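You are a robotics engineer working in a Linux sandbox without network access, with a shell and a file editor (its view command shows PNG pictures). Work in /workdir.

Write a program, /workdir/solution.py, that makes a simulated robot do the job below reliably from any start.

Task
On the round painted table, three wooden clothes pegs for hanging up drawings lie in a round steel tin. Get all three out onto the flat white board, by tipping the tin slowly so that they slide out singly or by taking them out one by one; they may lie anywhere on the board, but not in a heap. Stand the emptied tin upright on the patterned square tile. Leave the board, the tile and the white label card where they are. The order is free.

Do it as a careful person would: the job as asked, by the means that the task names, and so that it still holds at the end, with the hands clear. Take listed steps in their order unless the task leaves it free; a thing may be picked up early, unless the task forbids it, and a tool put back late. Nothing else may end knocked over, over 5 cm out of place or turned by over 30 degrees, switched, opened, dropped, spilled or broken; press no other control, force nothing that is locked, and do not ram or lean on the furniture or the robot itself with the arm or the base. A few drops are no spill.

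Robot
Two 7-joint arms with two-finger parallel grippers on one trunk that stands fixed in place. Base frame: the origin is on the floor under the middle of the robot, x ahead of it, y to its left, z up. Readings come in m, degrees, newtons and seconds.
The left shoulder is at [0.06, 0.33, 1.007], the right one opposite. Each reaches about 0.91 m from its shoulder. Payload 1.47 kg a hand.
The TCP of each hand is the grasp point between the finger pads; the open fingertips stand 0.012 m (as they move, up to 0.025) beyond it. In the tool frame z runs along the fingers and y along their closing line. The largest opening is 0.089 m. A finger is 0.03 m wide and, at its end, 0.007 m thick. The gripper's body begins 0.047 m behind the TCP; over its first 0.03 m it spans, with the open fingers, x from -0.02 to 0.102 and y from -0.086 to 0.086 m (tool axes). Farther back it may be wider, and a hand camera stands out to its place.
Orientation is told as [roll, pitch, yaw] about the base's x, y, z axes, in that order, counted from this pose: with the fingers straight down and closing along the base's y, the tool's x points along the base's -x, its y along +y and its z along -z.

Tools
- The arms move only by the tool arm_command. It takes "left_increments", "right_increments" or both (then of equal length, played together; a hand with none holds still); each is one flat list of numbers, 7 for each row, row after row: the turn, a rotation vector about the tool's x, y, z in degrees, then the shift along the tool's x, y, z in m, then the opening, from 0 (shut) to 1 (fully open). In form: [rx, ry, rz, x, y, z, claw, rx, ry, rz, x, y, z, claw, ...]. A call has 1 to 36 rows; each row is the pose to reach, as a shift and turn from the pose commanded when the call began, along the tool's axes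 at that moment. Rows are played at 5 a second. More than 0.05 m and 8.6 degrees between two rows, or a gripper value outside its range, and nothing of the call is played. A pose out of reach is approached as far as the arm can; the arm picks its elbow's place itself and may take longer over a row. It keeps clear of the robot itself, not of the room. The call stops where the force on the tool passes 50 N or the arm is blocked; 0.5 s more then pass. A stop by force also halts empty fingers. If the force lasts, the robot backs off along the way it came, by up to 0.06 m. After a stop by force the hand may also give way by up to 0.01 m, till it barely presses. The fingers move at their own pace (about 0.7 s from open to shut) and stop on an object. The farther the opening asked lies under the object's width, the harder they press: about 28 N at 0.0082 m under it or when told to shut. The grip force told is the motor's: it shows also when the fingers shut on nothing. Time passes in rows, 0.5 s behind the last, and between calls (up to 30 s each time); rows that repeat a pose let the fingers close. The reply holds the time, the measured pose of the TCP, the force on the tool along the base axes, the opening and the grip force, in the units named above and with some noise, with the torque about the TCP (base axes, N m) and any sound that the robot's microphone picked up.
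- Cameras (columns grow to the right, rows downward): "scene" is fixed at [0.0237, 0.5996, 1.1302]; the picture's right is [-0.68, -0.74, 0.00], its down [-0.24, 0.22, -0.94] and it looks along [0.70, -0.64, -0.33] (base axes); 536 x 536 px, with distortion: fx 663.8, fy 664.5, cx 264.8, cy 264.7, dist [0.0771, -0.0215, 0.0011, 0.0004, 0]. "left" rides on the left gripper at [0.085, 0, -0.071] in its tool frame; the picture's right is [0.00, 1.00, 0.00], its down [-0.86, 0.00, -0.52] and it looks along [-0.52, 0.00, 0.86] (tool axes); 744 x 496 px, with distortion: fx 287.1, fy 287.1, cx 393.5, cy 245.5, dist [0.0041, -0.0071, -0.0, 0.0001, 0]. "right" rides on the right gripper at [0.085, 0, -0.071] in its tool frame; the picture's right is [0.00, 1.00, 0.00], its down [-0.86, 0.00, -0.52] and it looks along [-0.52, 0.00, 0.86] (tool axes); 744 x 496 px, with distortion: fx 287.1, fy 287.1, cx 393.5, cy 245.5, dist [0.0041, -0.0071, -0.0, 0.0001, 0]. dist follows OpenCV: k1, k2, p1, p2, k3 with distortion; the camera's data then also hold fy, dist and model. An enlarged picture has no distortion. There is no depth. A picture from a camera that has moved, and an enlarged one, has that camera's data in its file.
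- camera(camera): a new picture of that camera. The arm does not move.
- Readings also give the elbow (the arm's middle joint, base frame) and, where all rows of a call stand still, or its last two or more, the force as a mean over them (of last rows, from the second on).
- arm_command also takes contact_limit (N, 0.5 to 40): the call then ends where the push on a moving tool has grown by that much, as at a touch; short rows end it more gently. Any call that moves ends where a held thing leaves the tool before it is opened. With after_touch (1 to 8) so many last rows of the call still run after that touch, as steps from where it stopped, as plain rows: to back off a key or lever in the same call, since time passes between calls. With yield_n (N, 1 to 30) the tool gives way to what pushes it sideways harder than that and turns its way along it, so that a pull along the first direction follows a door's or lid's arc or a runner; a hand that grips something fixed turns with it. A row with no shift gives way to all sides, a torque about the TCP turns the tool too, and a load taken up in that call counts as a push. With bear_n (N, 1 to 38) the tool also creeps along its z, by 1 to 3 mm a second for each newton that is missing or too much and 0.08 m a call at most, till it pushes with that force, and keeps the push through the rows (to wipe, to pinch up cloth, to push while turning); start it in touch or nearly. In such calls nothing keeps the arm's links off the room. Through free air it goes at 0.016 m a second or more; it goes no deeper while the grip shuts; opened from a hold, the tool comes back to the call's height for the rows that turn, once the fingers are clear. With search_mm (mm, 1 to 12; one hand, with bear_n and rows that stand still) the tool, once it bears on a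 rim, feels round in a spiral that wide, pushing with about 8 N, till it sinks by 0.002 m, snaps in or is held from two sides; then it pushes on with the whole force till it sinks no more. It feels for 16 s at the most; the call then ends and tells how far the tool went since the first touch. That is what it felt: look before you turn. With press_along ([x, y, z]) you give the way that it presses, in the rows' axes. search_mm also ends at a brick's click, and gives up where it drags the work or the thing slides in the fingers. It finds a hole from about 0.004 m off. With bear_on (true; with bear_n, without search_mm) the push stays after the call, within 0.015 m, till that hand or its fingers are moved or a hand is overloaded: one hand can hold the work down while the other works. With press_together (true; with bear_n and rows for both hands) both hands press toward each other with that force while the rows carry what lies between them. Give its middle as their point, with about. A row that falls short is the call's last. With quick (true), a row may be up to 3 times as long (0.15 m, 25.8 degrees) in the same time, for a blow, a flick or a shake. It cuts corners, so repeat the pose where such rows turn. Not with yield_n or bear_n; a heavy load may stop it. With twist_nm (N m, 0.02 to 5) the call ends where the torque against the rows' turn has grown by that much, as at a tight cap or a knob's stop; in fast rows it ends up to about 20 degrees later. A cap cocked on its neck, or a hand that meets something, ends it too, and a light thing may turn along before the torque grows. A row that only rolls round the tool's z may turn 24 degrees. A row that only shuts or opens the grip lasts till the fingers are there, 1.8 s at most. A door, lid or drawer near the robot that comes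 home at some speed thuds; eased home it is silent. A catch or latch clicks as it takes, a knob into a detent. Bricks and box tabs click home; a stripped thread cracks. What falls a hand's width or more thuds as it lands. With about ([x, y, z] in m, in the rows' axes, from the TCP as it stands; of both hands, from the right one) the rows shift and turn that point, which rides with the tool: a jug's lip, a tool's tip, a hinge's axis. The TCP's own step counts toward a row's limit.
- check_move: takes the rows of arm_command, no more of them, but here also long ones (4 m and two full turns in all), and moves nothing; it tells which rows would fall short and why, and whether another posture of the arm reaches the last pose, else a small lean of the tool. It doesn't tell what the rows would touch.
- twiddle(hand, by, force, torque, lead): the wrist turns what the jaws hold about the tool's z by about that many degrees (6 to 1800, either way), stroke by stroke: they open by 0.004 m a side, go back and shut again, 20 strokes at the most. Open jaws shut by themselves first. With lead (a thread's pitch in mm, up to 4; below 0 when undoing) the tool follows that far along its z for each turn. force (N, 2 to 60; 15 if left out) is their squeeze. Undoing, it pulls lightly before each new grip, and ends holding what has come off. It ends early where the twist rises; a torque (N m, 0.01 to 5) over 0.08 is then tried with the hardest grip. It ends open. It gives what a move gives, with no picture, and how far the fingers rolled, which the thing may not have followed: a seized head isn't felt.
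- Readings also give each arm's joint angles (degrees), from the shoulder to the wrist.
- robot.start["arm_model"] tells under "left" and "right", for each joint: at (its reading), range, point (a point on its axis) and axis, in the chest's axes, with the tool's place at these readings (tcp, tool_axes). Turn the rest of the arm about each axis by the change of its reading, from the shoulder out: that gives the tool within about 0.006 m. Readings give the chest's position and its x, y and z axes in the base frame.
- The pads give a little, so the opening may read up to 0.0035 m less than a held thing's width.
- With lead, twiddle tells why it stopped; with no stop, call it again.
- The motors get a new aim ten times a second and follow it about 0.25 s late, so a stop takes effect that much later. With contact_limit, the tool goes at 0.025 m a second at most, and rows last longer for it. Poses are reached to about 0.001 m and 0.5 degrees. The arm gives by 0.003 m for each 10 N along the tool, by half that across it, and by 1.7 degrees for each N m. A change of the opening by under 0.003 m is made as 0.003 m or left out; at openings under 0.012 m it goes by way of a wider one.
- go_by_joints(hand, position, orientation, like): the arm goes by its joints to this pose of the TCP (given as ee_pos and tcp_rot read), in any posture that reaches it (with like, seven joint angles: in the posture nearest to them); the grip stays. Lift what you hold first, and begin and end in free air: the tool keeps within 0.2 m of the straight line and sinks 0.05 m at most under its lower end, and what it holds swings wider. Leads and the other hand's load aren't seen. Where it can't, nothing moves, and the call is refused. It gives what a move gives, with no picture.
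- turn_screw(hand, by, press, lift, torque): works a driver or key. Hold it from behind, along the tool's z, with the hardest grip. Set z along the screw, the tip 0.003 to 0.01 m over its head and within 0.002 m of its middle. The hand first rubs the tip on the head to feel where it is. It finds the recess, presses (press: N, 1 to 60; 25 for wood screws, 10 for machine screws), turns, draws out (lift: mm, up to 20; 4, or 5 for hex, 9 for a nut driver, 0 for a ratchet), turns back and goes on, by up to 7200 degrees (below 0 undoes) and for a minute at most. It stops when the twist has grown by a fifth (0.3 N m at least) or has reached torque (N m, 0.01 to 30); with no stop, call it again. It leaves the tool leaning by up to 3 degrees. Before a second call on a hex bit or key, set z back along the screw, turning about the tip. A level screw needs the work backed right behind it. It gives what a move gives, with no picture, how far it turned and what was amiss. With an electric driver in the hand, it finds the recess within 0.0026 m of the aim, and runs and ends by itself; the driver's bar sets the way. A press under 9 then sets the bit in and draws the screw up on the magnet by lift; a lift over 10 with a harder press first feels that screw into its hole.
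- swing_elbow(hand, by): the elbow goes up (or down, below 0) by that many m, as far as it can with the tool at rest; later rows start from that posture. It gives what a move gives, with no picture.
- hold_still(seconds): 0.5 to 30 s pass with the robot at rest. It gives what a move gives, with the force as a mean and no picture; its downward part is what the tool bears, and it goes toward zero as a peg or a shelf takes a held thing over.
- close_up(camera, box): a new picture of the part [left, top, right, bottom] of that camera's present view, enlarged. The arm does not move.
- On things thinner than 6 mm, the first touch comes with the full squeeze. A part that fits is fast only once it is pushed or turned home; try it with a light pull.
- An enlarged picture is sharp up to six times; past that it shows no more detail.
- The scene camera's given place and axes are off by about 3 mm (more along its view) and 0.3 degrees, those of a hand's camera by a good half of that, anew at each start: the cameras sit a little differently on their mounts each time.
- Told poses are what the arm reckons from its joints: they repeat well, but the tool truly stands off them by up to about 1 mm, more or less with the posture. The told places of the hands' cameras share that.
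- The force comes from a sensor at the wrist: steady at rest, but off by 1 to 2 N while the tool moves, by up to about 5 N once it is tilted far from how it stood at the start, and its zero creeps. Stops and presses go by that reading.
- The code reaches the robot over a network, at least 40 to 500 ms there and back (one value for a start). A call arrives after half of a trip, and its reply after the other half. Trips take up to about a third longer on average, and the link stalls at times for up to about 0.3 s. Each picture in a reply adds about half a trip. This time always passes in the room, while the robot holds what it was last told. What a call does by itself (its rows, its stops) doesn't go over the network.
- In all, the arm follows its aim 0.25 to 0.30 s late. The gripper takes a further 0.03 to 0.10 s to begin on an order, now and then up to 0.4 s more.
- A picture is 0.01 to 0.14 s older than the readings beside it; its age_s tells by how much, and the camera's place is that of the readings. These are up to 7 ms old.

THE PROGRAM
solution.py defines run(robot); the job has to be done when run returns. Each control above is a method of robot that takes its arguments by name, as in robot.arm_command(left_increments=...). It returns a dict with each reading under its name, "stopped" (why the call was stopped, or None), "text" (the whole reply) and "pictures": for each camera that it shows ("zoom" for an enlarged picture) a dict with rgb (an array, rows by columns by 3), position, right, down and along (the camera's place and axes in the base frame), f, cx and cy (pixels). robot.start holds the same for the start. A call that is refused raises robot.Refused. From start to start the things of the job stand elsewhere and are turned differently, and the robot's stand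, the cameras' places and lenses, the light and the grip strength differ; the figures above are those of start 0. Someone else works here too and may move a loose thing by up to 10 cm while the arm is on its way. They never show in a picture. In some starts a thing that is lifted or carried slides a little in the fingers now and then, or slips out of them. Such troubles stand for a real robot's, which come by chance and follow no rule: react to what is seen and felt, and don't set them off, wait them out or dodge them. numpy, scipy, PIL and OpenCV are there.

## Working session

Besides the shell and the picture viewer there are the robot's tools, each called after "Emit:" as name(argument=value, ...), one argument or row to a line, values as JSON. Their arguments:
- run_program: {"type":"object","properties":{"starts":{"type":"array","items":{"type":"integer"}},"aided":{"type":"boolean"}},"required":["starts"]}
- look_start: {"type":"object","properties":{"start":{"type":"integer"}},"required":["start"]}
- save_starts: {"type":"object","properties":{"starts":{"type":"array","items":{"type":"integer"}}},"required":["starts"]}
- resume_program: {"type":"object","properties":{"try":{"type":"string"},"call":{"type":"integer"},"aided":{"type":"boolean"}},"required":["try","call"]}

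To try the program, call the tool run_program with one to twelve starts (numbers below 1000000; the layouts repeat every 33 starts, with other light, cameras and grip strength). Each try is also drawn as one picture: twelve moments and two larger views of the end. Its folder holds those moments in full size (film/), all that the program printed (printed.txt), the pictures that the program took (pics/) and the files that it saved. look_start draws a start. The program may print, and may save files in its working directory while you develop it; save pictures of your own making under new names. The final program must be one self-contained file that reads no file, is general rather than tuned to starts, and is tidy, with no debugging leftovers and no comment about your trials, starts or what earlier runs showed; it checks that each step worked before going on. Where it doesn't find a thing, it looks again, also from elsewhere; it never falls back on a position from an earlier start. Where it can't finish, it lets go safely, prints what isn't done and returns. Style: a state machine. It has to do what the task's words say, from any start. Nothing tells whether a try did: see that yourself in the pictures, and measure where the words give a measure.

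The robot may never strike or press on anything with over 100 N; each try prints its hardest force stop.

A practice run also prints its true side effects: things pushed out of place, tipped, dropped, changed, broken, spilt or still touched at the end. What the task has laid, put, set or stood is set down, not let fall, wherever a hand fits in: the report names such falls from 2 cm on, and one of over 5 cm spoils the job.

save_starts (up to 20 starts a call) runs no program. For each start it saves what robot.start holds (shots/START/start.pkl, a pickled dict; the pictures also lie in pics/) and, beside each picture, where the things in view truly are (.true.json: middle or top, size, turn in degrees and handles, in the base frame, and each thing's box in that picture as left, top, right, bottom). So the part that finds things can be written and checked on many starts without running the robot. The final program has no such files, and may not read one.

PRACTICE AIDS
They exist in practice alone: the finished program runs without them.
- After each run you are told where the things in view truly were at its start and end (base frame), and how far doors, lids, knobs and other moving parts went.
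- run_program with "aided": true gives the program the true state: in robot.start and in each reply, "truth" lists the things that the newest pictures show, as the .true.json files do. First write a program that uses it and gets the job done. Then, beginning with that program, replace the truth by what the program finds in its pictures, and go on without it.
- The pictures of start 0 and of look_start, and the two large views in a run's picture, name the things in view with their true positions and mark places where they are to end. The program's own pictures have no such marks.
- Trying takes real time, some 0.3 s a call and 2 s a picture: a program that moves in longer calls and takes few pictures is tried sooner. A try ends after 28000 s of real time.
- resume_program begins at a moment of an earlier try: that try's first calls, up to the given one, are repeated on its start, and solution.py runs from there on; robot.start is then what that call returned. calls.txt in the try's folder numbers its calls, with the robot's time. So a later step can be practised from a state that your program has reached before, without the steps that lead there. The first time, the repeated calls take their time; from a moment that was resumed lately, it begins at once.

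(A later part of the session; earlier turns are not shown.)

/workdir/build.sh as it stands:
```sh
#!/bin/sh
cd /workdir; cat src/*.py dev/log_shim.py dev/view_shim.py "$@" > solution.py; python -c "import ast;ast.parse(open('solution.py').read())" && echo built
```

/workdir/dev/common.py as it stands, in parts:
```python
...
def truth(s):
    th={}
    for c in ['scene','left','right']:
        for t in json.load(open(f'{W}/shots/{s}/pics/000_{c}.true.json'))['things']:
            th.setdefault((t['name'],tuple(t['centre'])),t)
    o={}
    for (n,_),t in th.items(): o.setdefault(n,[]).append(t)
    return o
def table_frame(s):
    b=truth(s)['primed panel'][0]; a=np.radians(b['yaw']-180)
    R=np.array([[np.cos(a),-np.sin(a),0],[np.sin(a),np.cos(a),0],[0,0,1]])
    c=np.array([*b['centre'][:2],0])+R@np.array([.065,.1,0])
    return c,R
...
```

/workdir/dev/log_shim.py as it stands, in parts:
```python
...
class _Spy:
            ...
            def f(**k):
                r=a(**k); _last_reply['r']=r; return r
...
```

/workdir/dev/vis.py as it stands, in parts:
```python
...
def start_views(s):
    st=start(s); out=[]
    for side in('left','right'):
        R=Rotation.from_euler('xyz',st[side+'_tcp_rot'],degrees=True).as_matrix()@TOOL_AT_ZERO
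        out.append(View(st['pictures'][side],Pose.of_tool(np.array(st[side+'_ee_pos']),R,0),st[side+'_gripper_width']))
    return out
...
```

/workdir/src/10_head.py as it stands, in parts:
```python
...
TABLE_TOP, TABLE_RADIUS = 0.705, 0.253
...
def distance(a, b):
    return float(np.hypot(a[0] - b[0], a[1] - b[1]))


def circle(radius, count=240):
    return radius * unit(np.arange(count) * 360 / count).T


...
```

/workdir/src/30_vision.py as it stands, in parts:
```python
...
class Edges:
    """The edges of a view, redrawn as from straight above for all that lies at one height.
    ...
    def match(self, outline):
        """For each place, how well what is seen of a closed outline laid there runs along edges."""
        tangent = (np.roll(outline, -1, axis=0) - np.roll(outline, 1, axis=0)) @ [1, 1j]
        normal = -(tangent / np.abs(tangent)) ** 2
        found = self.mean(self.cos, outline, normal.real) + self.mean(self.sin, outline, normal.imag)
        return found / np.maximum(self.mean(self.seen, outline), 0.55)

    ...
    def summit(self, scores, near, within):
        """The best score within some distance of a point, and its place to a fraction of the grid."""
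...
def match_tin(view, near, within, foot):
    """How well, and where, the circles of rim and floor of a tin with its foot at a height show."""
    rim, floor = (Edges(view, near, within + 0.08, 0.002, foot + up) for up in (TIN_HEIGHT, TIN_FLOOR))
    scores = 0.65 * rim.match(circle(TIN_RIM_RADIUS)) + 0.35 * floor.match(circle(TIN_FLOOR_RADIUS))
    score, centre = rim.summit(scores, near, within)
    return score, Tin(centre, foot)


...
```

```bash
cd /workdir && cat src/30_vision.py
```

```text
# ---------------------------------------------------------------- seeing

class View:
    """A picture of a hand's camera, and which part of it the hand leaves free."""

    def __init__(self, picture, pose, opening):
        self.position = np.array(picture["position"], float)
        self.axes = np.array([picture["right"], picture["down"], picture["along"]], float)
        self.focal = picture["f"], picture.get("fy", picture["f"])
        self.middle = picture["cx"], picture["cy"]
        self.distortion = picture.get("dist", np.zeros(5))
        self.colours = picture["rgb"].astype(np.float32)
        self.pose = pose
        self.free = np.ones(self.colours.shape[:2], np.float32)
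        inner, drawn_back = opening / 2 - 0.001, 0.013 * (opening / FULL_OPENING) ** 2
        profile = (inner, drawn_back), (inner + 0.012, drawn_back), (inner + 0.025, 0.05), (0.1, 0.1), (inner, 0.1)
        for side in (-1, 1):
            finger = [(x, side * y, -back) for x in (-0.018, 0.018) for y, back in profile]
            self.free[self.covered_by(pose.tip + np.array(finger) @ pose.axes.T)] = 0

    def project(self, points):
        """The column and row of points; far outside the picture for those the camera cannot see."""
        right, down, along = np.moveaxis((points - self.position) @ self.axes.T, -1, 0)
        ahead = along > 0.25 * np.hypot(right, down)
        x, y = (value / np.where(ahead, along, 1.0) for value in (right, down))
        k1, k2, p1, p2, k3 = self.distortion
        r2 = np.minimum(x * x + y * y, 3.0)
        gain = 1 + r2 * (k1 + r2 * (k2 + r2 * k3))
        column = self.middle[0] + self.focal[0] * (x * gain + 2 * p1 * x * y + p2 * (r2 + 2 * x * x))
        row = self.middle[1] + self.focal[1] * (y * gain + 2 * p2 * x * y + p1 * (r2 + 2 * y * y))
        return np.where(ahead[..., None], np.stack([column, row], axis=-1), -1e4).astype(np.float32)

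    def sample(self, image, points):
        """What an image of this view shows at a two-dimensional array of points."""
        return cv2.remap(image, self.project(points), None, cv2.INTER_LINEAR)

    def covered_by(self, *bodies):
        """The pixels within the convex hull of some sets of points."""
        pixels = self.project(np.concatenate(bodies))
        pixels = pixels[pixels[:, 0] > -1e4]
        mask = np.zeros(self.free.shape, np.uint8)
        if len(pixels) > 2:
            cv2.fillConvexPoly(mask, cv2.convexHull(np.round(pixels).astype(np.int32)), 1)
        return mask > 0

    def without(self, *bodies):
        """This view, with the pixels within the convex hull of some sets of points left out."""
        view = copy(self)
        view.free = self.free * ~self.covered_by(*bodies)
        return view

    def box_around(self, points):
        """The part of the picture that shows some points: left, top, right, bottom."""
        pixels = np.clip(self.project(points), 0, self.free.shape[::-1])
        return [int(edge) for edge in (*pixels.min(axis=0), *pixels.max(axis=0))]

    def centre_on_fingers(self):
        """Correct the camera's sideways place by the mirror line of the open fingers in the picture."""
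        step, shifts = 0.0002, np.arange(-50, 51)
        back, across = np.meshgrid(np.arange(0.012, 0.05, 0.0005), step * np.arange(-400, 401), indexing="ij")
        face = self.pose.tip + np.dstack([np.full_like(back, FINGER_WIDTH / 2), across, -back]) @ self.pose.axes.T
        shade = np.minimum(self.sample(self.colours.max(axis=2), face), 90)
        slope = ndimage.gaussian_filter(shade, 2, order=(0, 1)) * (np.abs(np.abs(across) - 0.043) < 0.02)
        likeness = np.array([-(slope * np.roll(slope[:, ::-1], shift, axis=1)).sum() for shift in shifts])
        offsets = -shifts * step / 2
        self.position = self.position + self.axes[0] * offsets[np.argmax(likeness / (1 + (offsets / 0.003) ** 2))]


class Edges:
    """The edges of a view, redrawn as from straight above for all that lies at one height.

    Each place holds a strength of up to 1 and the doubled direction, as its cosine and sine.
    """
    FAINT = 0.15

    def __init__(self, view, centre, reach, step, height):
        places = grid(centre, reach, step / 2)
        points = at_level(places, height)
        seen = cv2.erode(view.sample(view.free, points), np.ones((5, 5))) > 0.99
        smooth = cv2.GaussianBlur(np.log(view.sample(view.colours, points) + 30), (0, 0), 0.7)
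        field = ((cv2.Sobel(smooth, -1, 1, 0) + 1j * cv2.Sobel(smooth, -1, 0, 1)) ** 2).sum(axis=2)
        field *= seen / (np.abs(field) + self.FAINT)
        layers = np.dstack([field.real, field.imag, np.abs(field), seen]).astype(np.float32)
        self.cos, self.sin, self.strength, self.seen = cv2.split(cv2.GaussianBlur(layers, (0, 0), 1.2)[::2, ::2])
        self.places, self.step = places[::2, ::2], step

    def mean(self, layer, offsets, weights=1.0):
        """For each place, the weighted mean of a layer at some offsets from it."""
        half = int(np.abs(offsets).max() / self.step) + 2
        kernel = np.zeros((2 * half + 1,) * 2, np.float32)
        corner, rest = np.divmod(offsets / self.step + half, 1)
        for shift in product((0, 1), repeat=2):
            columns, rows = (corner + shift).astype(int).T
            np.add.at(kernel, (rows, columns), weights * np.where(shift, rest, 1 - rest).prod(axis=1))
        return cv2.filter2D(layer, -1, kernel / len(offsets), borderType=cv2.BORDER_CONSTANT)

    def match(self, outline):
        """For each place, how well what is seen of a closed outline laid there runs along edges."""
        tangent = (np.roll(outline, -1, axis=0) - np.roll(outline, 1, axis=0)) @ [1, 1j]
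        normal = -(tangent / np.abs(tangent)) ** 2
        found = self.mean(self.cos, outline, normal.real) + self.mean(self.sin, outline, normal.imag)
        return found / np.maximum(self.mean(self.seen, outline), 0.55)

    def busy(self, radius):
        """For each place, how thickly edges lie in a disc around it."""
        disc = grid(np.zeros(2), radius, self.step).reshape(-1, 2)
        disc = disc[np.linalg.norm(disc, axis=1) <= radius]
        return self.mean(self.strength, disc) / np.maximum(self.mean(self.seen, disc), 0.4)

    def summit(self, scores, near, within):
        """The best score within some distance of a point, and its place to a fraction of the grid."""
        scores = np.where(np.linalg.norm(self.places - near, axis=-1) <= within, scores, 0)
        index = np.unravel_index(scores.argmax(), scores.shape)
        around = tuple(slice(max(i - 2, 0), i + 3) for i in index)
        weights = np.maximum(scores[around] - 0.85 * scores[index], 0)[..., None] + 1e-9
        return float(scores[index]), (weights * self.places[around]).sum(axis=(0, 1)) / weights.sum()


def best_of(found):
    return max(found, key=lambda each: each[0])


def find_table(view, near, within):
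    """The middle of the round table top, or None."""
    edges = Edges(view, near, within + TABLE_RADIUS, 0.005, TABLE_TOP)
    score, centre = edges.summit(edges.match(circle(TABLE_RADIUS)), near, within)
    return centre if accept('table',score,0.48) else None


def match_tin(view, near, within, foot):
    """How well, and where, the circles of rim and floor of a tin with its foot at a height show."""
    rim, floor = (Edges(view, near, within + 0.08, 0.002, foot + up) for up in (TIN_HEIGHT, TIN_FLOOR))
    scores = 0.65 * rim.match(circle(TIN_RIM_RADIUS)) + 0.35 * floor.match(circle(TIN_FLOOR_RADIUS))
    score, centre = rim.summit(scores, near, within)
    return score, Tin(centre, foot)


def find_tin(view, near, within, tile):
    """The upright tin, on the table or on the tile; or None."""
    score, tin = match_tin(view, near, within, TABLE_TOP)
    if tile is not None and tile.gap(tin.centre) < 0.05:
        raised = match_tin(view, tin.centre, 0.02, tile.top)
        score, tin = raised if tile.gap(tin.centre) < 0 else best_of([raised, (score, tin)])
    return tin if accept('tin',score,0.38) else None


def find_held_tin(view, expected):
    """The tin in the fingers, which may hang lower than expected; or None."""
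    score, tin = best_of(match_tin(view, expected.centre, 0.02, expected.foot - sag) for sag in np.arange(0, 0.03, 0.003))
    return tin if accept('held',score,0.25) else None


def find_block(view, size, near, within, patterned):
    """A flat box on the table whose top is either patterned or plain; or None."""
    edges = Edges(view, near, within + 0.6 * np.hypot(*size[:2]), 0.002 if patterned else 0.003, TABLE_TOP + size[2])
    busy = edges.busy(0.42 * size[1])
    fit = np.minimum(busy / 0.6, 1) if patterned else 1 - 0.6 * busy
    score, centre, yaw = best_of(
        (*edges.summit(fit * edges.match(Block(np.zeros(2), yaw, size).outline(80)), near, within), yaw)
        for yaw in (range(0, 90, 4) if size[0] == size[1] else range(0, 180, 2)))
    return Block(centre, yaw, size) if accept('tile' if patterned else 'board',score,0.42) else None


def find_board(view, near, within, tin):
    return find_block(view.without(*tin.body()), BOARD_SIZE, near, within, patterned=False)


def find_tile(view, near, within, tin, board):
    return find_block(view.without(*tin.body()).without(*board.body()), TILE_SIZE, near, within, patterned=True)


class Wood:
    """Where a view shows a peg's wood: warm in hue and sharply darker than what lies close by.

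    The other brown things are left out: the edges of board and tile, and the tin's shiny wall.
    """
    PARTS = ((-0.034, 0.0, -0.005, 0.005), (0.0, 0.034, -0.005, 0.005),
             (-0.030, 0.030, -0.013, -0.008), (-0.030, 0.030, 0.008, 0.013),
             (-0.048, -0.039, -0.005, 0.005), (0.039, 0.048, -0.005, 0.005))

    def __init__(self, view, scene, near):
        self.view, self.scene = view, scene
        self.millimetre = 0.001 * view.focal[0] / np.linalg.norm(at_level(near, TABLE_TOP) - view.position)
        table = view.covered_by(at_level(scene.table + circle(TABLE_RADIUS - 0.006), TABLE_TOP))
        tin = scene.tin
        tin_floor = (view.covered_by(tin.ring(TIN_FLOOR_RADIUS - 0.002, tin.floor))
                     & view.covered_by(tin.ring(TIN_RIM_RADIUS - 0.003, tin.top)))
        known = table & ~view.covered_by(*tin.body())
        for block in filter(None, (scene.board, scene.tile)):
            known &= ~self.border(block)
        self.known = view.free * (known | tin_floor)
        white = np.percentile(view.colours[table & (view.free > 0)], 85, axis=0)
        red, _, blue = cv2.split(np.log((view.colours + 10) / (white + 10)).astype(np.float32))
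        darker = cv2.dilate(np.where(self.known > 0, blue, -9), self.disc(15)) - blue
        warmer = cv2.GaussianBlur(red - blue, (0, 0), 0.7 * self.millimetre) + 0.09 * tin_floor.astype(np.float32)
        wood = np.clip((darker - 0.3) / 0.25, 0, 1) * np.clip((warmer - 0.06) / 0.12, 0, 1) * self.known
        self.wood = cv2.morphologyEx(wood, cv2.MORPH_CLOSE, self.disc(6))
        self.probes = np.array([list(product(np.linspace(x0, x1, 10), np.linspace(y0, y1, 4)))
                                for x0, x1, y0, y1 in self.PARTS]).reshape(-1, 2)

    def disc(self, millimetres):
        return cv2.getStructuringElement(cv2.MORPH_ELLIPSE, (int(millimetres * self.millimetre) | 1,) * 2)

    def border(self, block):
        inner = at_level(block.grown(-0.004).outline(), block.top)
        return self.view.covered_by(*block.grown(0.002).body()) & ~self.view.covered_by(inner)

    def scores(self, layers, centres, yaw):
        """How much pegs at some places are wood in both halves, with none beside or beyond them."""
        places = centres[:, None] + self.probes @ np.array([unit(yaw), unit(yaw + 90)])
        points = at_level(places, self.scene.support(centres)[:, None] + 0.6 * PEG_SIZE[2])
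        wood, known = self.view.sample(layers, points).reshape(len(centres), len(self.PARTS), -1, 2).mean(axis=2).T
        back, front, right, left, behind, ahead = wood / np.maximum(known, 0.6)
        halves = 0.7 * np.minimum(back, front) + 0.3 * np.maximum(back, front)
        return halves - 0.45 * (right + left) - 0.45 * (behind + ahead)

    def best_peg(self, near, within):
        layers = cv2.GaussianBlur(np.dstack([self.wood * self.known, self.known]), (0, 0), self.millimetre)
        places = grid(near, within, 0.003)
        woody = self.view.sample(layers, at_level(places, TABLE_TOP + 0.011))[..., 0] > 0.4
        places = places[ndimage.binary_dilation(woody) & (np.linalg.norm(places - near, axis=-1) < within)]
        if not len(places):
            return None
        yaws = np.arange(0, 180, 6)
        scores = np.array([self.scores(layers, places[:30000], yaw) for yaw in yaws])
        turn, place = np.unravel_index(scores.argmax(), scores.shape)
        first = np.array([*places[place], yaws[turn]])
        fit = optimize.minimize(lambda x: -self.scores(layers, x[None, :2], x[2])[0], first, method="Nelder-Mead",
                                options=dict(initial_simplex=first + np.eye(4, 3) * [0.002, 0.002, 3], maxfev=150))
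        centre = fit.x[:2]
        return Block(centre, fit.x[2], PEG_SIZE, float(self.scene.support(centre))) if accept('peg',-fit.fun,0.4) else None

    def leave_out(self, peg):
        self.known[self.view.covered_by(*peg.grown(0.001).body())] = 0


def find_pegs(view, scene, near, within):
    """The pegs around a point, the plainest first."""
    wood, pegs = Wood(view, scene, near), []
    while len(pegs) < PEG_LIMIT and (peg := wood.best_peg(near, within)):
        pegs.append(peg)
        wood.leave_out(peg)
    return pegs


PEG_LIMIT = PEG_COUNT
SCORES = []
def accept(name, score, least):
    SCORES.append((name, round(float(score), 2)))
    return score > least
```

```bash
cd /workdir && cat src/40_plan.py
```

```text
# ---------------------------------------------------------------- planning

@dataclass(eq=False)
class Scene:
    """Where the things were last seen."""
    table: np.ndarray = None
    board: Block = None
    tile: Block = None
    tin: Tin = None
    pegs: tuple = ()

    @property
    def travel_height(self):
        """The lowest height at which fingers or a held peg pass over everything."""
        return self.tin.top + 0.009

    def support(self, places):
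        """The height of what a peg at some places would lie on."""
        height = np.full(places.shape[:-1], TABLE_TOP)
        for block in filter(None, (self.board, self.tile)):
            height = np.where(block.gap(places) < 0, block.top, height)
        return np.where(self.tin.holds(places), self.tin.floor, height)

    def is_laid(self, peg):
        """Whether a peg lies well on the board and on no other peg."""
        apart = all(other.gap(peg.outline()).min() > -0.002 for other in self.pegs if other is not peg)
        return apart and self.board.gap(peg.outline()).max() < -0.003

    def tin_is_stood(self):
        return self.tile is not None and distance(self.tin.centre, self.tile.centre) < 0.014


def finger_points(pose, opening):
    """Points on the outside of both fingers."""
    local = [(x * FINGER_WIDTH / 2, side * (opening / 2 + y), -up)
             for side in (-1, 1) for x in (-1, -0.5, 0, 0.5, 1)
             for up, y in ((0.0, 0.0), *FINGER_PROFILE)]
    return pose.tip + np.array(local) @ pose.axes.T


def room_for_fingers(scene, peg, points):
    """The least gap between finger points that come straight down and all but the peg."""
    gaps = [0.05]
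    for block in (scene.board, scene.tile, *scene.pegs):
        if block is not None and block is not peg and block.top > peg.foot + 0.002:
            gaps += list(block.gap(points[points[:, 2] < block.top + 0.002]))
    tin = scene.tin
    low = points[points[:, 2] < tin.top + 0.003]
    radii = np.linalg.norm(low[:, :2] - tin.centre, axis=1)
    wall = tin.radius(low[:, 2]) - radii if tin.holds(peg.centre) else radii - TIN_RIM_RADIUS
    return min(gaps + list(wall - TIN_WALL / 2))


def plan_peg_grip(scene, arm, peg, pitch):
    """The grip on a peg that leaves the fingers most room: its pose, opening and room."""
    heading = nearest_turn(peg.yaw, arm.azimuth(peg.centre), 180)
    best = None
    for roll, along in product((0, -10, 10), (0, -0.008, 0.008, -0.016, 0.016, -0.023, 0.023)):
        pose = Pose(np.array([*(peg.centre + along * unit(heading)), peg.foot]), heading, pitch, roll)
        for left, right in product((0.002, 0.0035, 0.006), repeat=2):
            opening = PEG_SIZE[1] + left + right
            grip = pose.shifted((left - right) / 2 * unit(heading + 90))
            points = finger_points(grip, opening)
            rise = (peg.foot - points[:, 2].min()) * UP
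            room = min(room_for_fingers(scene, peg, points + rise), left, right)
            merit = room + 0.05 * (left + right) - 0.1 * abs(along) - 0.00015 * abs(roll)
            if best is None or merit > best[0]:
                best = merit, grip.shifted(rise), opening, room
    return best[1:]


def plan_peg_place(scene, arm, lying, to_come):
    """A free place on the board for the next peg, leaving the nearer ones for those to come."""
    board = scene.board
    yaw = min((nearest_turn(board.yaw + turn, arm.azimuth(board.centre), 180) for turn in (0, 90)),
              key=lambda angle: abs(angle - arm.azimuth(board.centre)))
    steps = [np.arange(-side / 2, side / 2, 0.004) for side in board.size[:2]]
    centres = board.centre + np.array(list(product(*steps))) @ board.frame
    outlines = centres[:, None] + Block(np.zeros(2), yaw, PEG_SIZE).outline()
    cost = np.linalg.norm(centres - arm.shoulder, axis=1)
    cost += 20 * np.maximum(0.020 + board.gap(outlines).max(axis=1), 0)
    cost += 20 * np.maximum(TIN_RIM_RADIUS + 0.03 - np.linalg.norm(outlines - scene.tin.centre, axis=2).min(axis=1), 0)
    for peg in lying:
        cost += 20 * np.maximum(0.019 - peg.gap(outlines).min(axis=1), 0)
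    for _ in range(to_come + 1):
        place = Block(centres[cost.argmin()], yaw, PEG_SIZE, board.top)
        cost += 20 * np.maximum(0.023 - place.gap(outlines).min(axis=1), 0)
    return place


def carried_to(grip, peg, place):
    """The pose in which a peg that was taken with a grip lies at a place."""
    held = replace(peg, yaw=grip.heading)
    offset = held.frame @ (grip.tip[:2] - peg.centre)
    tip = np.array([*(place.centre + offset @ place.frame), grip.tip[2] - peg.foot + place.foot])
    return replace(grip, tip=tip, heading=place.yaw)


def rim_pinch(arm, tin, turn, pitch):
    """A pinch of the tin's wall near the shoulder, with the hand turned toward the robot's middle."""
    depth, side, lean = PINCH_DEPTH, -arm.inward, np.radians(pitch)
    heading = arm.azimuth(tin.centre) + arm.inward * turn
    ahead = (depth + FINGER_WIDTH / 2 * np.sin(lean)) * np.tan(lean) / 2
    across = tin.radius(tin.top - depth) - 0.001
    tip = tin.centre + ahead * unit(heading) - side * across * unit(heading + 90)
    return Pose(np.array([*tip, tin.top - depth]), heading, pitch, side * TIN_FLARE)


def plan_tin_pinch(scene, arm):
    """The most upright pinch that reaches both the tin and the tile: its turn and pitch, or None."""
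    stood = Tin(scene.tile.centre, scene.tile.top)
    for style in ((90, 0), (55, 15), (45, 30), (40, 40)):
        pinches = [rim_pinch(arm, tin, *style) for tin in (scene.tin, stood)]
        if arm.reaches(*pinches, *(pinch.shifted(0.05 * UP) for pinch in pinches)):
            return style
    return None


def survey_pose(arm, table, number):
    """A pose in which the camera has the whole table in view; each number gives another."""
    aside, nearer, height = ((0, 0.12, 0.50), (0.12, 0.18, 0.46), (-0.06, 0.04, 0.48), (0.07, 0.24, 0.42))[number % 4]
    azimuth = arm.azimuth(table)
    out = np.clip(distance(table, arm.shoulder) - nearer, 0.46, 0.55)
    camera = arm.shoulder + out * unit(azimuth) + arm.inward * aside * unit(azimuth + 90)
    heading = arm.azimuth(camera)
    pitch = 16 + np.degrees(np.arctan2((table - camera) @ unit(heading), height))
    axes = Pose(np.zeros(3), heading, pitch).axes
    return Pose.of_tool(np.array([*camera, TABLE_TOP + height]) - axes @ CAMERA_IN_TOOL, axes, heading)
```

```bash
cd /workdir && cat src/50_job.py; cat dev/log_shim.py dev/view_shim.py dev/brief.py
```

```text
# ---------------------------------------------------------------- the state machine

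class Job:
    """Each state is a method that does one step and returns the next state."""
    MOST_SETBACKS, SURVEY_PLACES = 16, 4
    RAISED = TABLE_TOP + 0.38
    # A tin that slides this far down has left the fingers before it can catch on the tile.
    TIN_CARRIED = TABLE_TOP + TILE_SIZE[2] + PINCH_DEPTH + 0.001

    def __init__(self, robot):
        self.robot = robot
        self.hands = [Hand(robot, side) for side in ("left", "right")]
        self.hand = None
        self.scene = Scene()
        self.setbacks = self.misses = self.viewpoint = 0
        self.peg = self.grip = self.place = self.pinch_style = self.empty_load = None

    def run(self):
        state = self.get_ready
        while state:
            try:
                state = state()
            except Setback as setback:
                print(f"{state.__name__}: {setback}")
                self.setbacks += 1
                self.misses += 1
                state = self.report if self.setbacks > self.MOST_SETBACKS + 2 else self.get_clear

    # -- getting ready

    def get_ready(self):
        """Raise both hands, find the table, and choose the hand that is nearer to the tin."""
        views = [hand.view(self.robot.start["pictures"][hand.side]) for hand in self.hands]
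        for hand in self.hands:
            hand.move(hand.aim.at_height(self.RAISED))
        for view in chain(views, self.views_around()):
            self.scene.table = find_table(view, np.array([0.5, 0.0]), 0.65)
            if self.scene.table is not None:
                tins = (find_tin(each, self.scene.table, TABLE_RADIUS, None) for each in (view, *views))
                work = next(filter(None, tins), Tin(self.scene.table)).centre
                self.hand = min(self.hands, key=lambda hand: distance(hand.arm.shoulder, work))
                return self.take_over
        return self.report

    def views_around(self):
        for turn, hand in product((0, 25, -50), self.hands):
            hand.move(replace(hand.aim, heading=hand.aim.heading + turn))
            yield hand.look()

    def take_over(self):
        """Park the other arm, and unfold the working one with its elbow high, clear of the room."""
        hand, idle = self.hand, self.other_hand
        idle.swing([0, -40, 0, 122, 0, 98, idle.joints[6]])
        swing, twist = hand.arm.swing_sign * hand.arm.azimuth(self.scene.table), hand.joints[2]
        hand.swing([swing - twist, 0, twist, 90, 0, 90, hand.joints[6]])
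        hand.swing(hand.arm.posture(survey_pose(hand.arm, self.scene.table, 0)))
        return self.survey

    @property
    def other_hand(self):
        return next(hand for hand in self.hands if hand is not self.hand)

    # -- looking and choosing

    def go_to_viewpoint(self):
        hand = self.hand
        pose = survey_pose(hand.arm, self.scene.table, self.viewpoint)
        hand.move(pose, opening=FULL_OPENING)
        posture = hand.arm.posture(pose)
        if posture is not None and np.abs(hand.joints - posture).max() > 8:
            hand.swing(posture)

    def survey(self):
        """Look over the whole table."""
        scene = self.scene
        self.go_to_viewpoint()
        view = self.hand.look_closely(at_level(scene.table + circle(TABLE_RADIUS + 0.03), TABLE_TOP + 0.01))
        table = find_table(view, scene.table, 0.05)
        tin = table is not None and find_tin(view, table, TABLE_RADIUS, scene.tile)
        board = tin and find_board(view, table, TABLE_RADIUS - 0.05, tin)
        if not board:
            return self.look_elsewhere(otherwise=self.report)
        tile = find_tile(view, table, TABLE_RADIUS, tin, board)
        if tile is None and scene.tile is not None and scene.tile.gap(tin.centre) < TIN_RIM_RADIUS:
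            tile = scene.tile
        self.scene = scene = Scene(table, board, tile, tin)
        scene.pegs = find_pegs(view, scene, table, TABLE_RADIUS)
        return self.choose

    def look_elsewhere(self, otherwise):
        if self.viewpoint + 1 >= self.SURVEY_PLACES:
            return otherwise
        self.viewpoint += 1
        return self.survey

    def choose(self):
        scene = self.scene
        if self.setbacks > self.MOST_SETBACKS:
            return self.report
        loose = sorted((peg for peg in scene.pegs if not scene.is_laid(peg)),
                       key=lambda peg: distance(peg.centre, scene.board.centre))
        if loose:
            self.peg = loose[self.misses // 2 % len(loose)]
            return self.pick_peg
        rest = self.report if scene.tile is None or scene.tin_is_stood() else self.pick_tin
        if len(scene.pegs) < PEG_COUNT or scene.tile is None:
            return self.look_elsewhere(otherwise=rest)
        return rest

    # -- pegs

    def plan_peg(self):
        scene, arm = self.scene, self.hand.arm
        lying = [peg for peg in scene.pegs if peg is not self.peg and scene.board.gap(peg.centre) < 0.04]
        self.place = plan_peg_place(scene, arm, lying, max(PEG_COUNT - len(lying) - 1, 0))
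        for pitch in (0, 12, 24):
            grip, opening, room = plan_peg_grip(scene, arm, self.peg, pitch)
            if arm.reaches(grip, carried_to(grip, self.peg, self.place)):
                _log('plan', pitch, grip.roll, round(opening,4), round(room,4), np.round(self.peg.centre,4), round(self.peg.yaw,1), self.peg.foot)
                return grip, opening
        raise Setback("the peg is out of reach")

    def look_at_peg(self):
        """Find the chosen peg and what lies around it again, from close by."""
        scene, expected = self.scene, self.peg.centre
        view = self.hand.look()
        view.centre_on_fingers()
        if distance(scene.tin.centre, expected) < 0.11:
            scene.tin = find_tin(view, scene.tin.centre, 0.1, scene.tile) or scene.tin
        near = find_pegs(view, scene, expected, 0.07)
        self.peg = min(near, key=lambda peg: distance(peg.centre, expected), default=None)
        if self.peg is None or distance(self.peg.centre, expected) > 0.04:
            raise Setback("the peg is no longer where it was")
        scene.pegs = near + [peg for peg in scene.pegs if distance(peg.centre, expected) > 0.06
                             and all(distance(peg.centre, seen.centre) > 0.012 for seen in near)]

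    def pick_peg(self):
        hand, scene = self.hand, self.scene
        grip, opening = self.plan_peg()
        for _ in range(3):
            above = grip
            hand.move(above.at_height(scene.travel_height + 0.033))
            self.look_at_peg()
            grip, opening = self.plan_peg()
            if distance(grip.tip, above.tip) < 0.02 and abs(grip.heading - above.heading) < 15:
                break
        hand.move(grip.at_height(scene.travel_height), opening=opening)
        hand.lower(grip.tip[2] - 0.003, self.peg.top + 0.003, push=3)
        if hand.pose.tip[2] > grip.tip[2] + 0.006:
            raise Setback("the fingers met something on their way down")
        hand.fingers(0.0)
        if not 0.008 < hand.opening < 0.016:
            raise Setback("the fingers did not shut on one peg")
        self.grip = hand.aim
        hand.move(self.grip.shifted((scene.travel_height - self.peg.foot) * UP), speed=0.1)
        return self.lay_peg

    def lay_peg(self):
        hand = self.hand
        goal = carried_to(self.grip, self.peg, self.place)
        hand.move(goal.at_height(hand.aim.tip[2]), speed=0.12)
        hand.look()
        if hand.opening < 0.005:
            raise Setback("the peg has slipped out")
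        hand.set_down(goal.tip[2])
        hand.let_go(self.scene.travel_height + 0.01)
        self.misses = self.viewpoint = 0
        return self.survey

    # -- the tin

    def pick_tin(self):
        hand, scene = self.hand, self.scene
        for _ in range(3):
            self.pinch_style = plan_tin_pinch(scene, hand.arm)
            if self.pinch_style is None:
                raise Setback("the tin or the tile is out of reach")
            above = rim_pinch(hand.arm, scene.tin, *self.pinch_style)
            hand.move(above.at_height(scene.travel_height + 0.065))
            view = hand.look()
            tin = find_tin(view, scene.tin.centre, 0.11, scene.tile)
            if tin is None:
                raise Setback("the tin is no longer where it was")
            scene.tin = tin
            pinch = rim_pinch(hand.arm, tin, *self.pinch_style)
            if distance(pinch.tip, above.tip) < 0.02:
                break
        _log('pinch', self.pinch_style)
        hand.move(pinch.at_height(scene.travel_height + 0.003), opening=0.03)
        self.empty_load = hand.load()
        if hand.lower(pinch.tip[2], pinch.tip[2], push=4):
            raise Setback("the fingers met the tin")
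        hand.fingers(0.0)
        if not 0.002 < hand.opening < 0.014:
            raise Setback("the fingers did not shut on the tin's wall")
        hand.move(pinch.shifted((self.TIN_CARRIED - scene.tin.foot) * UP), speed=0.05)
        return self.carry_tin

    def carry_tin(self):
        """One short step toward the tile, after feeling that the tin still hangs in the fingers."""
        hand, tile = self.hand, self.scene.tile
        weight = hand.load() - self.empty_load
        here = hand.aim
        guess = Tin(here.tip[:2] + -hand.arm.inward * 0.064 * unit(here.heading + 90), self.TIN_CARRIED)
        held = find_held_tin(hand.look(), guess)
        _log('weight', round(weight,2), 'held', held and (held.centre.round(4), round(held.foot + .025,4)), SCORES[-1])
        if weight < 1.1:
            raise Setback("the tin has slid down")
        goal = rim_pinch(hand.arm, Tin(tile.centre, self.TIN_CARRIED), *self.pinch_style)
        left = distance(hand.aim.tip, goal.tip)
        if left < 0.001:
            return self.stand_tin
        hand.move(hand.aim.toward(goal, 1 / np.ceil(left / 0.025)), speed=0.06)
        return self.carry_tin

    def stand_tin(self):
        hand, tile = self.hand, self.scene.tile
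        hand.set_down(hand.aim.tip[2] - self.TIN_CARRIED + tile.top)
        hand.let_go(tile.top + TIN_HEIGHT + 0.015)
        self.misses = self.viewpoint = 0
        return self.survey

    # -- after a setback, and the end

    def get_clear(self):
        hand = self.hand
        hand.let_go(max(hand.aim.tip[2], TABLE_TOP + 0.09))
        return self.survey

    def report(self):
        scene, left = self.scene, []
        laid = sum(map(scene.is_laid, scene.pegs))
        if laid < PEG_COUNT:
            left.append(f"only {laid} of the {PEG_COUNT} pegs were seen lying apart on the board")
        if not scene.tin_is_stood():
            left.append("the tin was not seen standing on the tile")
        print("Not done: " + "; ".join(left) + "." if left else "Done.")


def run(robot):
    Job(robot).run()


# ---- logging
_logf=open('log.txt','w')
def _log(*a):
    _logf.write(' '.join(map(str,a))+'\n'); _logf.flush()
_note=Hand.note
def _logged(self,reply):
    _note(self,reply)
    import inspect
    names=[f.function for f in inspect.stack()[1:7]]
    st=[n for n in names if hasattr(Job,n) and n not in('run','__init__')]
    extra=[l for l in reply['text'].split('\n') if ':' not in l or any(w in l for w in('sound','press','slid','left the'))]
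    _log(f"LOG {reply['time']:.1f} {self.side[0]} {st[0] if st else ''} {names[1] if names[0]=='play' else names[0]} tip={np.round(self.pose.tip,4).tolist()} hpr={np.round([self.pose.heading,self.pose.pitch,self.pose.roll],1).tolist()} q={self.joints.round().astype(int).tolist()} F={reply[self.side+'_contact_force']} w={self.opening} g={reply[self.side+'_grip_force']} stop={(reply['stopped'] or '')[:160]} {extra if reply['time']>0 else ''}")
Hand.note=_logged
_run=run
_last_reply={}
class _Spy:
    def __init__(s,robot): s._r=robot; _last_reply['r']=robot.start
    def __getattr__(s,n):
        a=getattr(s._r,n)
        if n in('camera','close_up'):
            def f(**k):
                r=a(**k); _last_reply['r']=r; return r
            return f
        return a
def run(robot): _run(_Spy(robot))


# ---- views saved with the truth
_views=[0]
_hand_view=Hand.view
def _saved_view(self,picture):
    import pickle,inspect
    names=[f.function for f in inspect.stack()[1:7]]
    v=_hand_view(self,picture)
    if names[:2]==['look','look_closely']: return v
    tag=next((n for n in names if n in('get_ready','survey','pick_peg','lay_peg','pick_tin','carry_tin')),'other')
    truth=_last_reply['r'].get('truth',[]); _views[0]+=1
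    pickle.dump(dict(picture={k:x for k,x in picture.items() if k!='rgb'},png=cv2.imencode('.png',picture['rgb'])[1],truth=truth,tcp=self.pose.tcp,axes=self.pose.axes,opening=self.opening,tag=tag,side=self.side),open(f'view{_views[0]:03d}.pkl','wb'))
    _log('VIEW',_views[0],tag,self.reply['time'],[(t['name'][:3],t['centre'],t['yaw'],t['tilt']) for t in truth if t['name'].split()[-1] in('peg','bath','tile','panel','label')])
    return v
Hand.view=_saved_view
_note2=Hand.note
def _with_scores(self,reply):
    if SCORES: _log('scores',' '.join(f'{n}:{s}' for n,s in SCORES)); SCORES.clear()
    _note2(self,reply)
Hand.note=_with_scores
import sys,re,ast
def brief(path,pat=None):
    prev={}
    for l in open(path):
        l=l.rstrip()
        if l.startswith('VIEW'):
            head,rest=l.split(' [',1); th=ast.literal_eval('['+rest)
            cur={}
            for n,c,y,t in th: cur.setdefault(n,[]).append((tuple(c),y,t))
            ch=[f"{n}{list(x[0])}y{x[1]:.0f}t{x[2]}" for n,v in cur.items() for x in v if not any(max(abs(a-b) for a,b in zip(x[0],p[0]))<0.0015 for p in prev.get(n,[]))]
            for n,v in cur.items(): prev[n]=v if len(v)>=len(prev.get(n,[])) else v+prev[n]
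            yield head+' '+' '.join(ch)
        elif l.startswith('LOG'):
            l=re.sub(r' q=\[.*?\]','',l); l=l.replace('the force on the tool changed by as much as was asked','TOUCH'); l=re.sub(r'; the commanded.*','',l).replace(' stop= []','').replace('stop=stopped in ','')
            yield l[4:170]
        else: yield l[:110]
if __name__=='__main__':
    t0,t1=(float(sys.argv[2]),float(sys.argv[3])) if len(sys.argv)>2 else (0,1e9); t=0
    for l in brief(f'/workdir/runs/{sys.argv[1]}/log.txt'):
        m=re.match(r'([\d.]+) ',l)
        if m: t=float(m.group(1))
        if t0<=t<=t1: print(l)
```

View /workdir/start0/pics/000_scene.png

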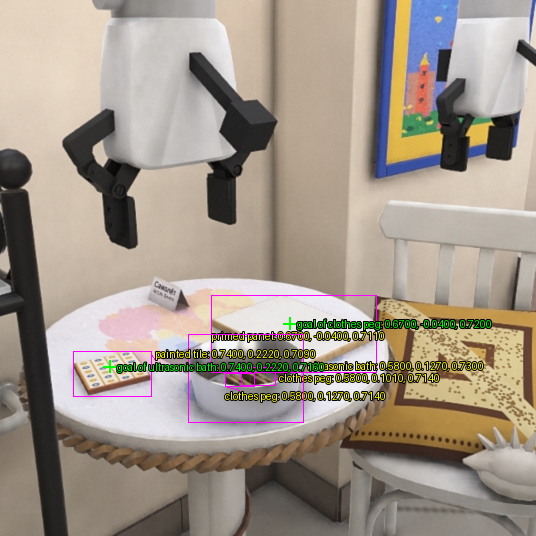

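```bash
cd /workdir && cat dev/vis.py dev/common.py dev/t_table.py dev/t_survey.py dev/t_show.py; ls runs/008_start12; cat runs/008_start12/printed.txt | head
```

```text
from common import *
import glob,time
exec(open('/workdir/src/10_head.py').read()); exec(open('/workdir/src/20_hand.py').read()); exec(open('/workdir/src/30_vision.py').read()); exec(open('/workdir/src/40_plan.py').read())
def start_views(s):
    st=start(s); out=[]
    for side in('left','right'):
        R=Rotation.from_euler('xyz',st[side+'_tcp_rot'],degrees=True).as_matrix()@TOOL_AT_ZERO
        out.append(View(st['pictures'][side],Pose.of_tool(np.array(st[side+'_ee_pos']),R,0),st[side+'_gripper_width']))
    return out
def run_views(tag=None,pattern='*'):
    for f in sorted(glob.glob(f'/workdir/runs/{pattern}/view*.pkl')):
        d=pickle.load(open(f,'rb'))
        if tag and d['tag'] not in tag: continue
        d['picture']['rgb']=cv2.imdecode(d['png'],cv2.IMREAD_COLOR)
        d['name']=f.split('/')[-2]+'/'+f[-7:-4]; d['start']=int(f.split('/')[-2].split('start')[1])
        d['view']=View(d['picture'],Pose.of_tool(d['tcp'],d['axes'],0),d['opening'])
        d['things']={}
        for t in d['truth']: d['things'].setdefault(t['name'].split()[-1],[]).append(t)
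        d['table']=table_frame(d['start']%33)[0][:2]
        yield d
def shown(v): return (v.colours*(0.45+0.55*v.free[...,None])+np.array([70,0,0])*(1-v.free[...,None])).clip(0,255).astype('u1')

def true_scene(d):
    th=d['things']; T=truth(d['start']%33); g=lambda k,n:(th.get(k) or T[n])[0]
    b,t,n=g('panel','primed panel'),g('tile','painted tile'),g('bath','ultrasonic bath')
    return Scene(d['table'],Block(np.array(b['centre'][:2]),b['yaw'],BOARD_SIZE),Block(np.array(t['centre'][:2]),t['yaw'],TILE_SIZE),Tin(np.array(n['centre'][:2]),n['centre'][2]-.025),
        tuple(Block(np.array(p['centre'][:2]),p['yaw'],PEG_SIZE,p['centre'][2]-.005) for p in th.get('peg',[])))
def peg_err(p,true):
    if not true: return (99,99,99)
    t=min(true,key=lambda t:distance(t.centre,p.centre)); e=t.frame@(p.centre-t.centre)*1e3
    if t.frame[0,0]<0: e=-e
    return (round(e[0],1),round(e[1],1),round(nearest_turn(p.yaw-t.yaw,0,180),1))
def draw(v,sc,pegs=None):
    im=v.colours.astype('u1').copy()
    def poly(P,c): cv2.polylines(im,[np.round(v.project(P)*8).astype(np.int32)],True,c,1,cv2.LINE_AA,3)
    for b in filter(None,(sc.board,sc.tile)): poly(at_level(b.outline(),b.top),(0,160,0))
    if sc.tin: poly(at_level(sc.tin.centre+circle(TIN_RIM_RADIUS),sc.tin.top),(255,0,0))
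    for p in (sc.pegs if pegs is None else pegs): poly(at_level(p.grown(.002).outline(),p.foot+.006),(0,0,255))
    return im
import pickle,json,numpy as np,cv2,os
from scipy.spatial.transform import Rotation as Rot
W='/workdir'
def start(s): return pickle.load(open(f'{W}/shots/{s}/start.pkl','rb'))
def truth(s):
    th={}
    for c in ['scene','left','right']:
        for t in json.load(open(f'{W}/shots/{s}/pics/000_{c}.true.json'))['things']:
            th.setdefault((t['name'],tuple(t['centre'])),t)
    o={}
    for (n,_),t in th.items(): o.setdefault(n,[]).append(t)
    return o
def table_frame(s):
    b=truth(s)['primed panel'][0]; a=np.radians(b['yaw']-180)
    R=np.array([[np.cos(a),-np.sin(a),0],[np.sin(a),np.cos(a),0],[0,0,1]])
    c=np.array([*b['centre'][:2],0])+R@np.array([.065,.1,0])
    return c,R
def proj(p,P):
    P=np.asarray(P,float)-p['position']
    z=P@np.array(p['along']); x=P@np.array(p['right'])/z; y=P@np.array(p['down'])/z
    k1,k2,p1,p2,k3=p.get('dist',[0]*5)
    r2=np.minimum(x*x+y*y,4); g=1+k1*r2+k2*r2*r2+k3*r2**3
    xd=x*g+2*p1*x*y+p2*(r2+2*x*x); yd=y*g+p1*(r2+2*y*y)+2*p2*x*y
    u=p['f']*xd+p['cx']; v=p.get('fy',p['f'])*yd+p['cy']
    return np.where(z>0.01,u,-1e4),np.where(z>0.01,v,-1e4)
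def ray(p,u,v):
    K=np.array([[p['f'],0,p['cx']],[0,p.get('fy',p['f']),p['cy']],[0,0,1]])
    x,y=cv2.undistortPoints(np.array([[[u,v]]],float),K,np.array(p.get('dist',[0]*5),float))[0,0]
    d=x*np.array(p['right'])+y*np.array(p['down'])+np.array(p['along'])
    return np.array(p['position']),d/np.linalg.norm(d)
def ortho(p,c,half,res,z):
    g=np.arange(-half,half+1e-9,res)
    X,Y=np.meshgrid(c[0]+g,c[1]+g)
    u,v=proj(p,np.stack([X,Y,np.full_like(X,z)],-1))
    return cv2.remap(p['rgb'],u.astype('f4'),v.astype('f4'),cv2.INTER_LINEAR)
def mont(ims,cols,scale=1.0):
    ims=[cv2.resize(i,None,fx=scale,fy=scale,interpolation=cv2.INTER_AREA if scale<1 else cv2.INTER_CUBIC) for i in ims]
    ims=[np.dstack([i]*3) if i.ndim==2 else i for i in ims]
    h=max(i.shape[0] for i in ims); w=max(i.shape[1] for i in ims)
    rows=(len(ims)+cols-1)//cols
    o=np.zeros((rows*h,cols*w,3),np.uint8)
    for k,i in enumerate(ims):
        o[k//cols*h:k//cols*h+i.shape[0],k%cols*w:k%cols*w+i.shape[1]]=i
    return o
def save(path,rgb): cv2.imwrite(path,np.ascontiguousarray(rgb[:,:,::-1]))
def loadpic(path):
    p=json.load(open(path[:-4]+'.json')); p['rgb']=cv2.imread(path)[:,:,::-1].copy(); return p
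def tri(obs):
    A=np.zeros((3,3));b=np.zeros(3);L=[]
    for s,cam,u,v in obs:
        c,R=table_frame(s); o,d=ray(start(s)['pictures'][cam],u,v); o=R.T@(o-c); d=R.T@d
        M=np.eye(3)-np.outer(d,d);A+=M;b+=M@o;L.append((M,o))
    x=np.linalg.solve(A,b); return x.round(3),[float(round(np.linalg.norm(M@(x-o)),3)) for M,o in L]
def view(run,n):
    d=pickle.load(open(f'{W}/runs/{run}/view{n:03d}.pkl','rb'))
    d['picture']['rgb']=cv2.imdecode(d['png'],cv2.IMREAD_COLOR); return d
from vis import *
out=[]
for s in range(33):
    V=start_views(s); c=table_frame(s)[0][:2]
    sc,pl=circle_scores(V,TABLE_RADIUS,TABLE_TOP,np.array([.5,0]),.6,.003)
    b,p=summit(sc,pl); other=np.where(np.linalg.norm(pl-c,axis=-1)>.04,sc,0).max()
    t=np.array(truth(s)['ultrasonic bath'][0]['centre'][:2])
    sc,pl=circle_scores(V,TIN_RIM_RADIUS,.755,p,.22,.0015)
    sc=np.where(np.linalg.norm(pl-p,axis=-1)<.22,sc,0)
    b2,p2=summit(sc,pl); o2=np.where(np.linalg.norm(pl-t,axis=-1)>.025,sc,0).max()
    print(s,f'table {b:.2f}/{other:.2f} err {np.linalg.norm(p-c)*1e3:.0f}   tin {b2:.2f}/{o2:.2f} err {np.linalg.norm(p2-t)*1e3:.0f}')
from vis import *
import vis,sys
vis.PEG_LIMIT=4
for i,d in enumerate(run_views(['survey'],sys.argv[1])):
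    if i%int(sys.argv[2]): continue
    v=d['view']; T=true_scene(d); SCORES.clear(); t0=time.time(); sc=Scene()
    sc.table=find_table(v,d['table'],.05)
    sc.tin=find_tin(v,sc.table,TABLE_RADIUS,T.tile); sc.board=find_board(v,sc.table,.2,sc.tin)
    sc.tile=find_tile(v,sc.table,TABLE_RADIUS,sc.tin,sc.board); tile=sc.tile; sc.tile=sc.tile or T.tile
    t1=time.time()
    sc.pegs=find_pegs(v,sc,sc.table,.25)
    e=lambda a,b:'-' if a is None else round(distance(a.centre,b.centre)*1e3)
    print(d['name'],' '.join(f'{n[:3]}{s}' for n,s in SCORES),'err',e(sc.board,T.board),e(tile,T.tile),e(sc.tin,T.tin),round((sc.tin.foot-T.tin.foot)*1e3),' '.join('%.0f,%.0f,%.0f'%peg_err(p,T.pegs) for p in sc.pegs),f'{t1-t0:.1f}+{time.time()-t1:.1f}s')
from vis import *
import vis,sys
vis.PEG_LIMIT=4
ims=[]
for name in sys.argv[1:]:
    run,n=name.split('/')
    d=next(d for d in run_views(None,run) if d['name']==name); v=d['view']; sc=true_scene(d)
    SCORES.clear(); pegs=find_pegs(v,sc,sc.table,.25); print(name,SCORES)
    w=Wood(v,sc,sc.table); m=np.dstack([w.wood*255,w.wood*255*w.known,w.wood*255*w.known+(1-w.known)*60]).clip(0,255).astype('u1')
    ims+=[draw(v,sc,pegs)[:,100:650],m[:,100:650]]
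save('/workdir/pics/m.png',mont(ims,2 if len(ims)<5 else 4,1.2 if len(ims)<5 else .8))
calls.txt
film
film.png
log.txt
pics
printed.txt
solution.py
view001.pkl
view002.pkl
view003.pkl
view004.pkl
view005.pkl
view006.pkl
view007.pkl
view008.pkl
view009.pkl
view010.pkl
view011.pkl
view012.pkl
view013.pkl
view014.pkl
view015.pkl
view016.pkl
view017.pkl
view018.pkl
view019.pkl
view020.pkl
view021.pkl
view022.pkl
view023.pkl
view024.pkl
Done.
```

```bash
cd /workdir/dev && cat > t_table.py <<'E'
from vis import *
for s in range(33):
    V=start_views(s); c=table_frame(s)[0][:2]; t=np.array(truth(s)['ultrasonic bath'][0]['centre'][:2]); o=[]
    for v in V:
        near=np.array([.5,0]); e=Edges(v,near,.65+TABLE_RADIUS,.005,TABLE_TOP); sc=e.match(circle(TABLE_RADIUS))
        b,p=e.summit(sc,near,.65); f=np.where((np.linalg.norm(e.places-c,axis=-1)>.04)&(np.linalg.norm(e.places-near,axis=-1)<.65),sc,0).max()
        s2,tin=match_tin(v,c,TABLE_RADIUS,TABLE_TOP)
        o.append(f'tab {b:.2f}/{f:.2f} e{distance(p,c)*1e3:4.0f} tin {s2:.2f} e{distance(tin.centre,t)*1e3:4.0f}')
    print(s,c.round(2),' | '.join(o))
E
python t_table.py
```

```text
0 [0.74 0.06] tab 0.61/0.21 e   2 tin 0.55 e   4 | tab 0.77/0.29 e   1 tin 0.59 e   3
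1 [0.68 0.01] tab 0.75/0.29 e   1 tin 0.57 e   4 | tab 0.79/0.26 e   1 tin 0.56 e   2
2 [0.74 0.06] tab 0.78/0.21 e   3 tin 0.52 e   2 | tab 0.66/0.26 e   5 tin 0.47 e   1
3 [0.63 0.06] tab 0.77/0.26 e   2 tin 0.55 e   2 | tab 0.77/0.29 e   3 tin 0.56 e   1
4 [0.68 0.06] tab 0.80/0.27 e   7 tin 0.56 e   4 | tab 0.67/0.30 e   4 tin 0.54 e   5
5 [ 0.63 -0.04] tab 0.74/0.35 e   6 tin 0.50 e   5 | tab 0.69/0.28 e   1 tin 0.55 e   4
6 [0.74 0.06] tab 0.83/0.21 e   6 tin 0.53 e   1 | tab 0.76/0.27 e   5 tin 0.54 e   3
7 [0.68 0.06] tab 0.70/0.21 e   0 tin 0.54 e   4 | tab 0.72/0.26 e   2 tin 0.54 e   7
8 [0.68 0.01] tab 0.75/0.25 e   4 tin 0.55 e   1 | tab 0.77/0.26 e   4 tin 0.56 e   1
9 [0.64 0.06] tab 0.74/0.24 e   3 tin 0.52 e   4 | tab 0.59/0.20 e   3 tin 0.34 e   1
10 [0.68 0.01] tab 0.77/0.28 e   5 tin 0.60 e   2 | tab 0.79/0.28 e   2 tin 0.55 e   2
11 [0.64 0.01] tab 0.73/0.27 e   2 tin 0.61 e   1 | tab 0.75/0.28 e   6 tin 0.53 e   3
12 [ 0.56 -0.48] tab 0.51/0.33 e   6 tin 0.54 e   4 | tab 0.73/0.34 e   2 tin 0.59 e   1
13 [0.68 0.06] tab 0.76/0.23 e   2 tin 0.56 e   3 | tab 0.75/0.31 e   3 tin 0.56 e   2
14 [ 0.68 -0.04] tab 0.79/0.29 e   4 tin 0.57 e   1 | tab 0.79/0.26 e   4 tin 0.60 e   2
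15 [0.63 0.01] tab 0.73/0.23 e   4 tin 0.55 e   2 | tab 0.75/0.28 e   5 tin 0.54 e   5
16 [ 0.68 -0.04] tab 0.76/0.26 e   3 tin 0.64 e   2 | tab 0.75/0.29 e   3 tin 0.59 e   3
17 [0.64 0.01] tab 0.77/0.26 e   6 tin 0.53 e   4 | tab 0.82/0.30 e   2 tin 0.53 e   2
18 [0.64 0.01] tab 0.72/0.25 e   1 tin 0.55 e   7 | tab 0.66/0.22 e   4 tin 0.56 e   4
19 [ 0.68 -0.04] tab 0.79/0.23 e   5 tin 0.56 e   1 | tab 0.70/0.24 e   6 tin 0.56 e   3
20 [0.68 0.06] tab 0.80/0.23 e   3 tin 0.53 e   4 | tab 0.67/0.21 e   4 tin 0.54 e   4
21 [0.68 0.06] tab 0.75/0.20 e   5 tin 0.52 e   1 | tab 0.77/0.28 e   5 tin 0.56 e   2
22 [0.68 0.01] tab 0.77/0.26 e   4 tin 0.55 e   2 | tab 0.80/0.27 e   4 tin 0.53 e   2
23 [0.68 0.06] tab 0.76/0.24 e   4 tin 0.54 e   5 | tab 0.79/0.29 e   4 tin 0.57 e   1
24 [0.68 0.06] tab 0.78/0.26 e   6 tin 0.53 e   2 | tab 0.79/0.26 e   3 tin 0.58 e   1
25 [0.55 0.49] tab 0.77/0.19 e   1 tin 0.67 e   1 | tab 0.64/0.27 e   5 tin 0.18 e  36
26 [0.64 0.01] tab 0.76/0.24 e   5 tin 0.54 e   3 | tab 0.74/0.28 e   1 tin 0.54 e   2
27 [0.68 0.01] tab 0.75/0.32 e   6 tin 0.50 e   3 | tab 0.76/0.27 e   2 tin 0.56 e   3
28 [0.68 0.06] tab 0.72/0.29 e   4 tin 0.54 e   2 | tab 0.72/0.26 e   4 tin 0.56 e   2
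29 [0.74 0.01] tab 0.76/0.33 e   6 tin 0.54 e   2 | tab 0.79/0.28 e   4 tin 0.36 e   1
30 [0.74 0.06] tab 0.78/0.23 e  10 tin 0.61 e   5 | tab 0.78/0.26 e   3 tin 0.57 e   2
31 [0.74 0.06] tab 0.79/0.21 e   7 tin 0.57 e   1 | tab 0.74/0.21 e   4 tin 0.53 e   2
32 [0.68 0.01] tab 0.60/0.28 e   4 tin 0.52 e   6 | tab 0.64/0.25 e   5 tin 0.55 e   6
```

```bash
cd /workdir && python - <<'E'
p='dev/log_shim.py'; s=open(p).read()
s=s.replace("names=[f.function for f in inspect.stack()[1:7]]\n    st=","names=[f.function for f in inspect.stack()[1:9] if f.function!='_with_scores']\n    st=")
open(p,'w').write(s)
E
./build.sh
```

```text
built
```

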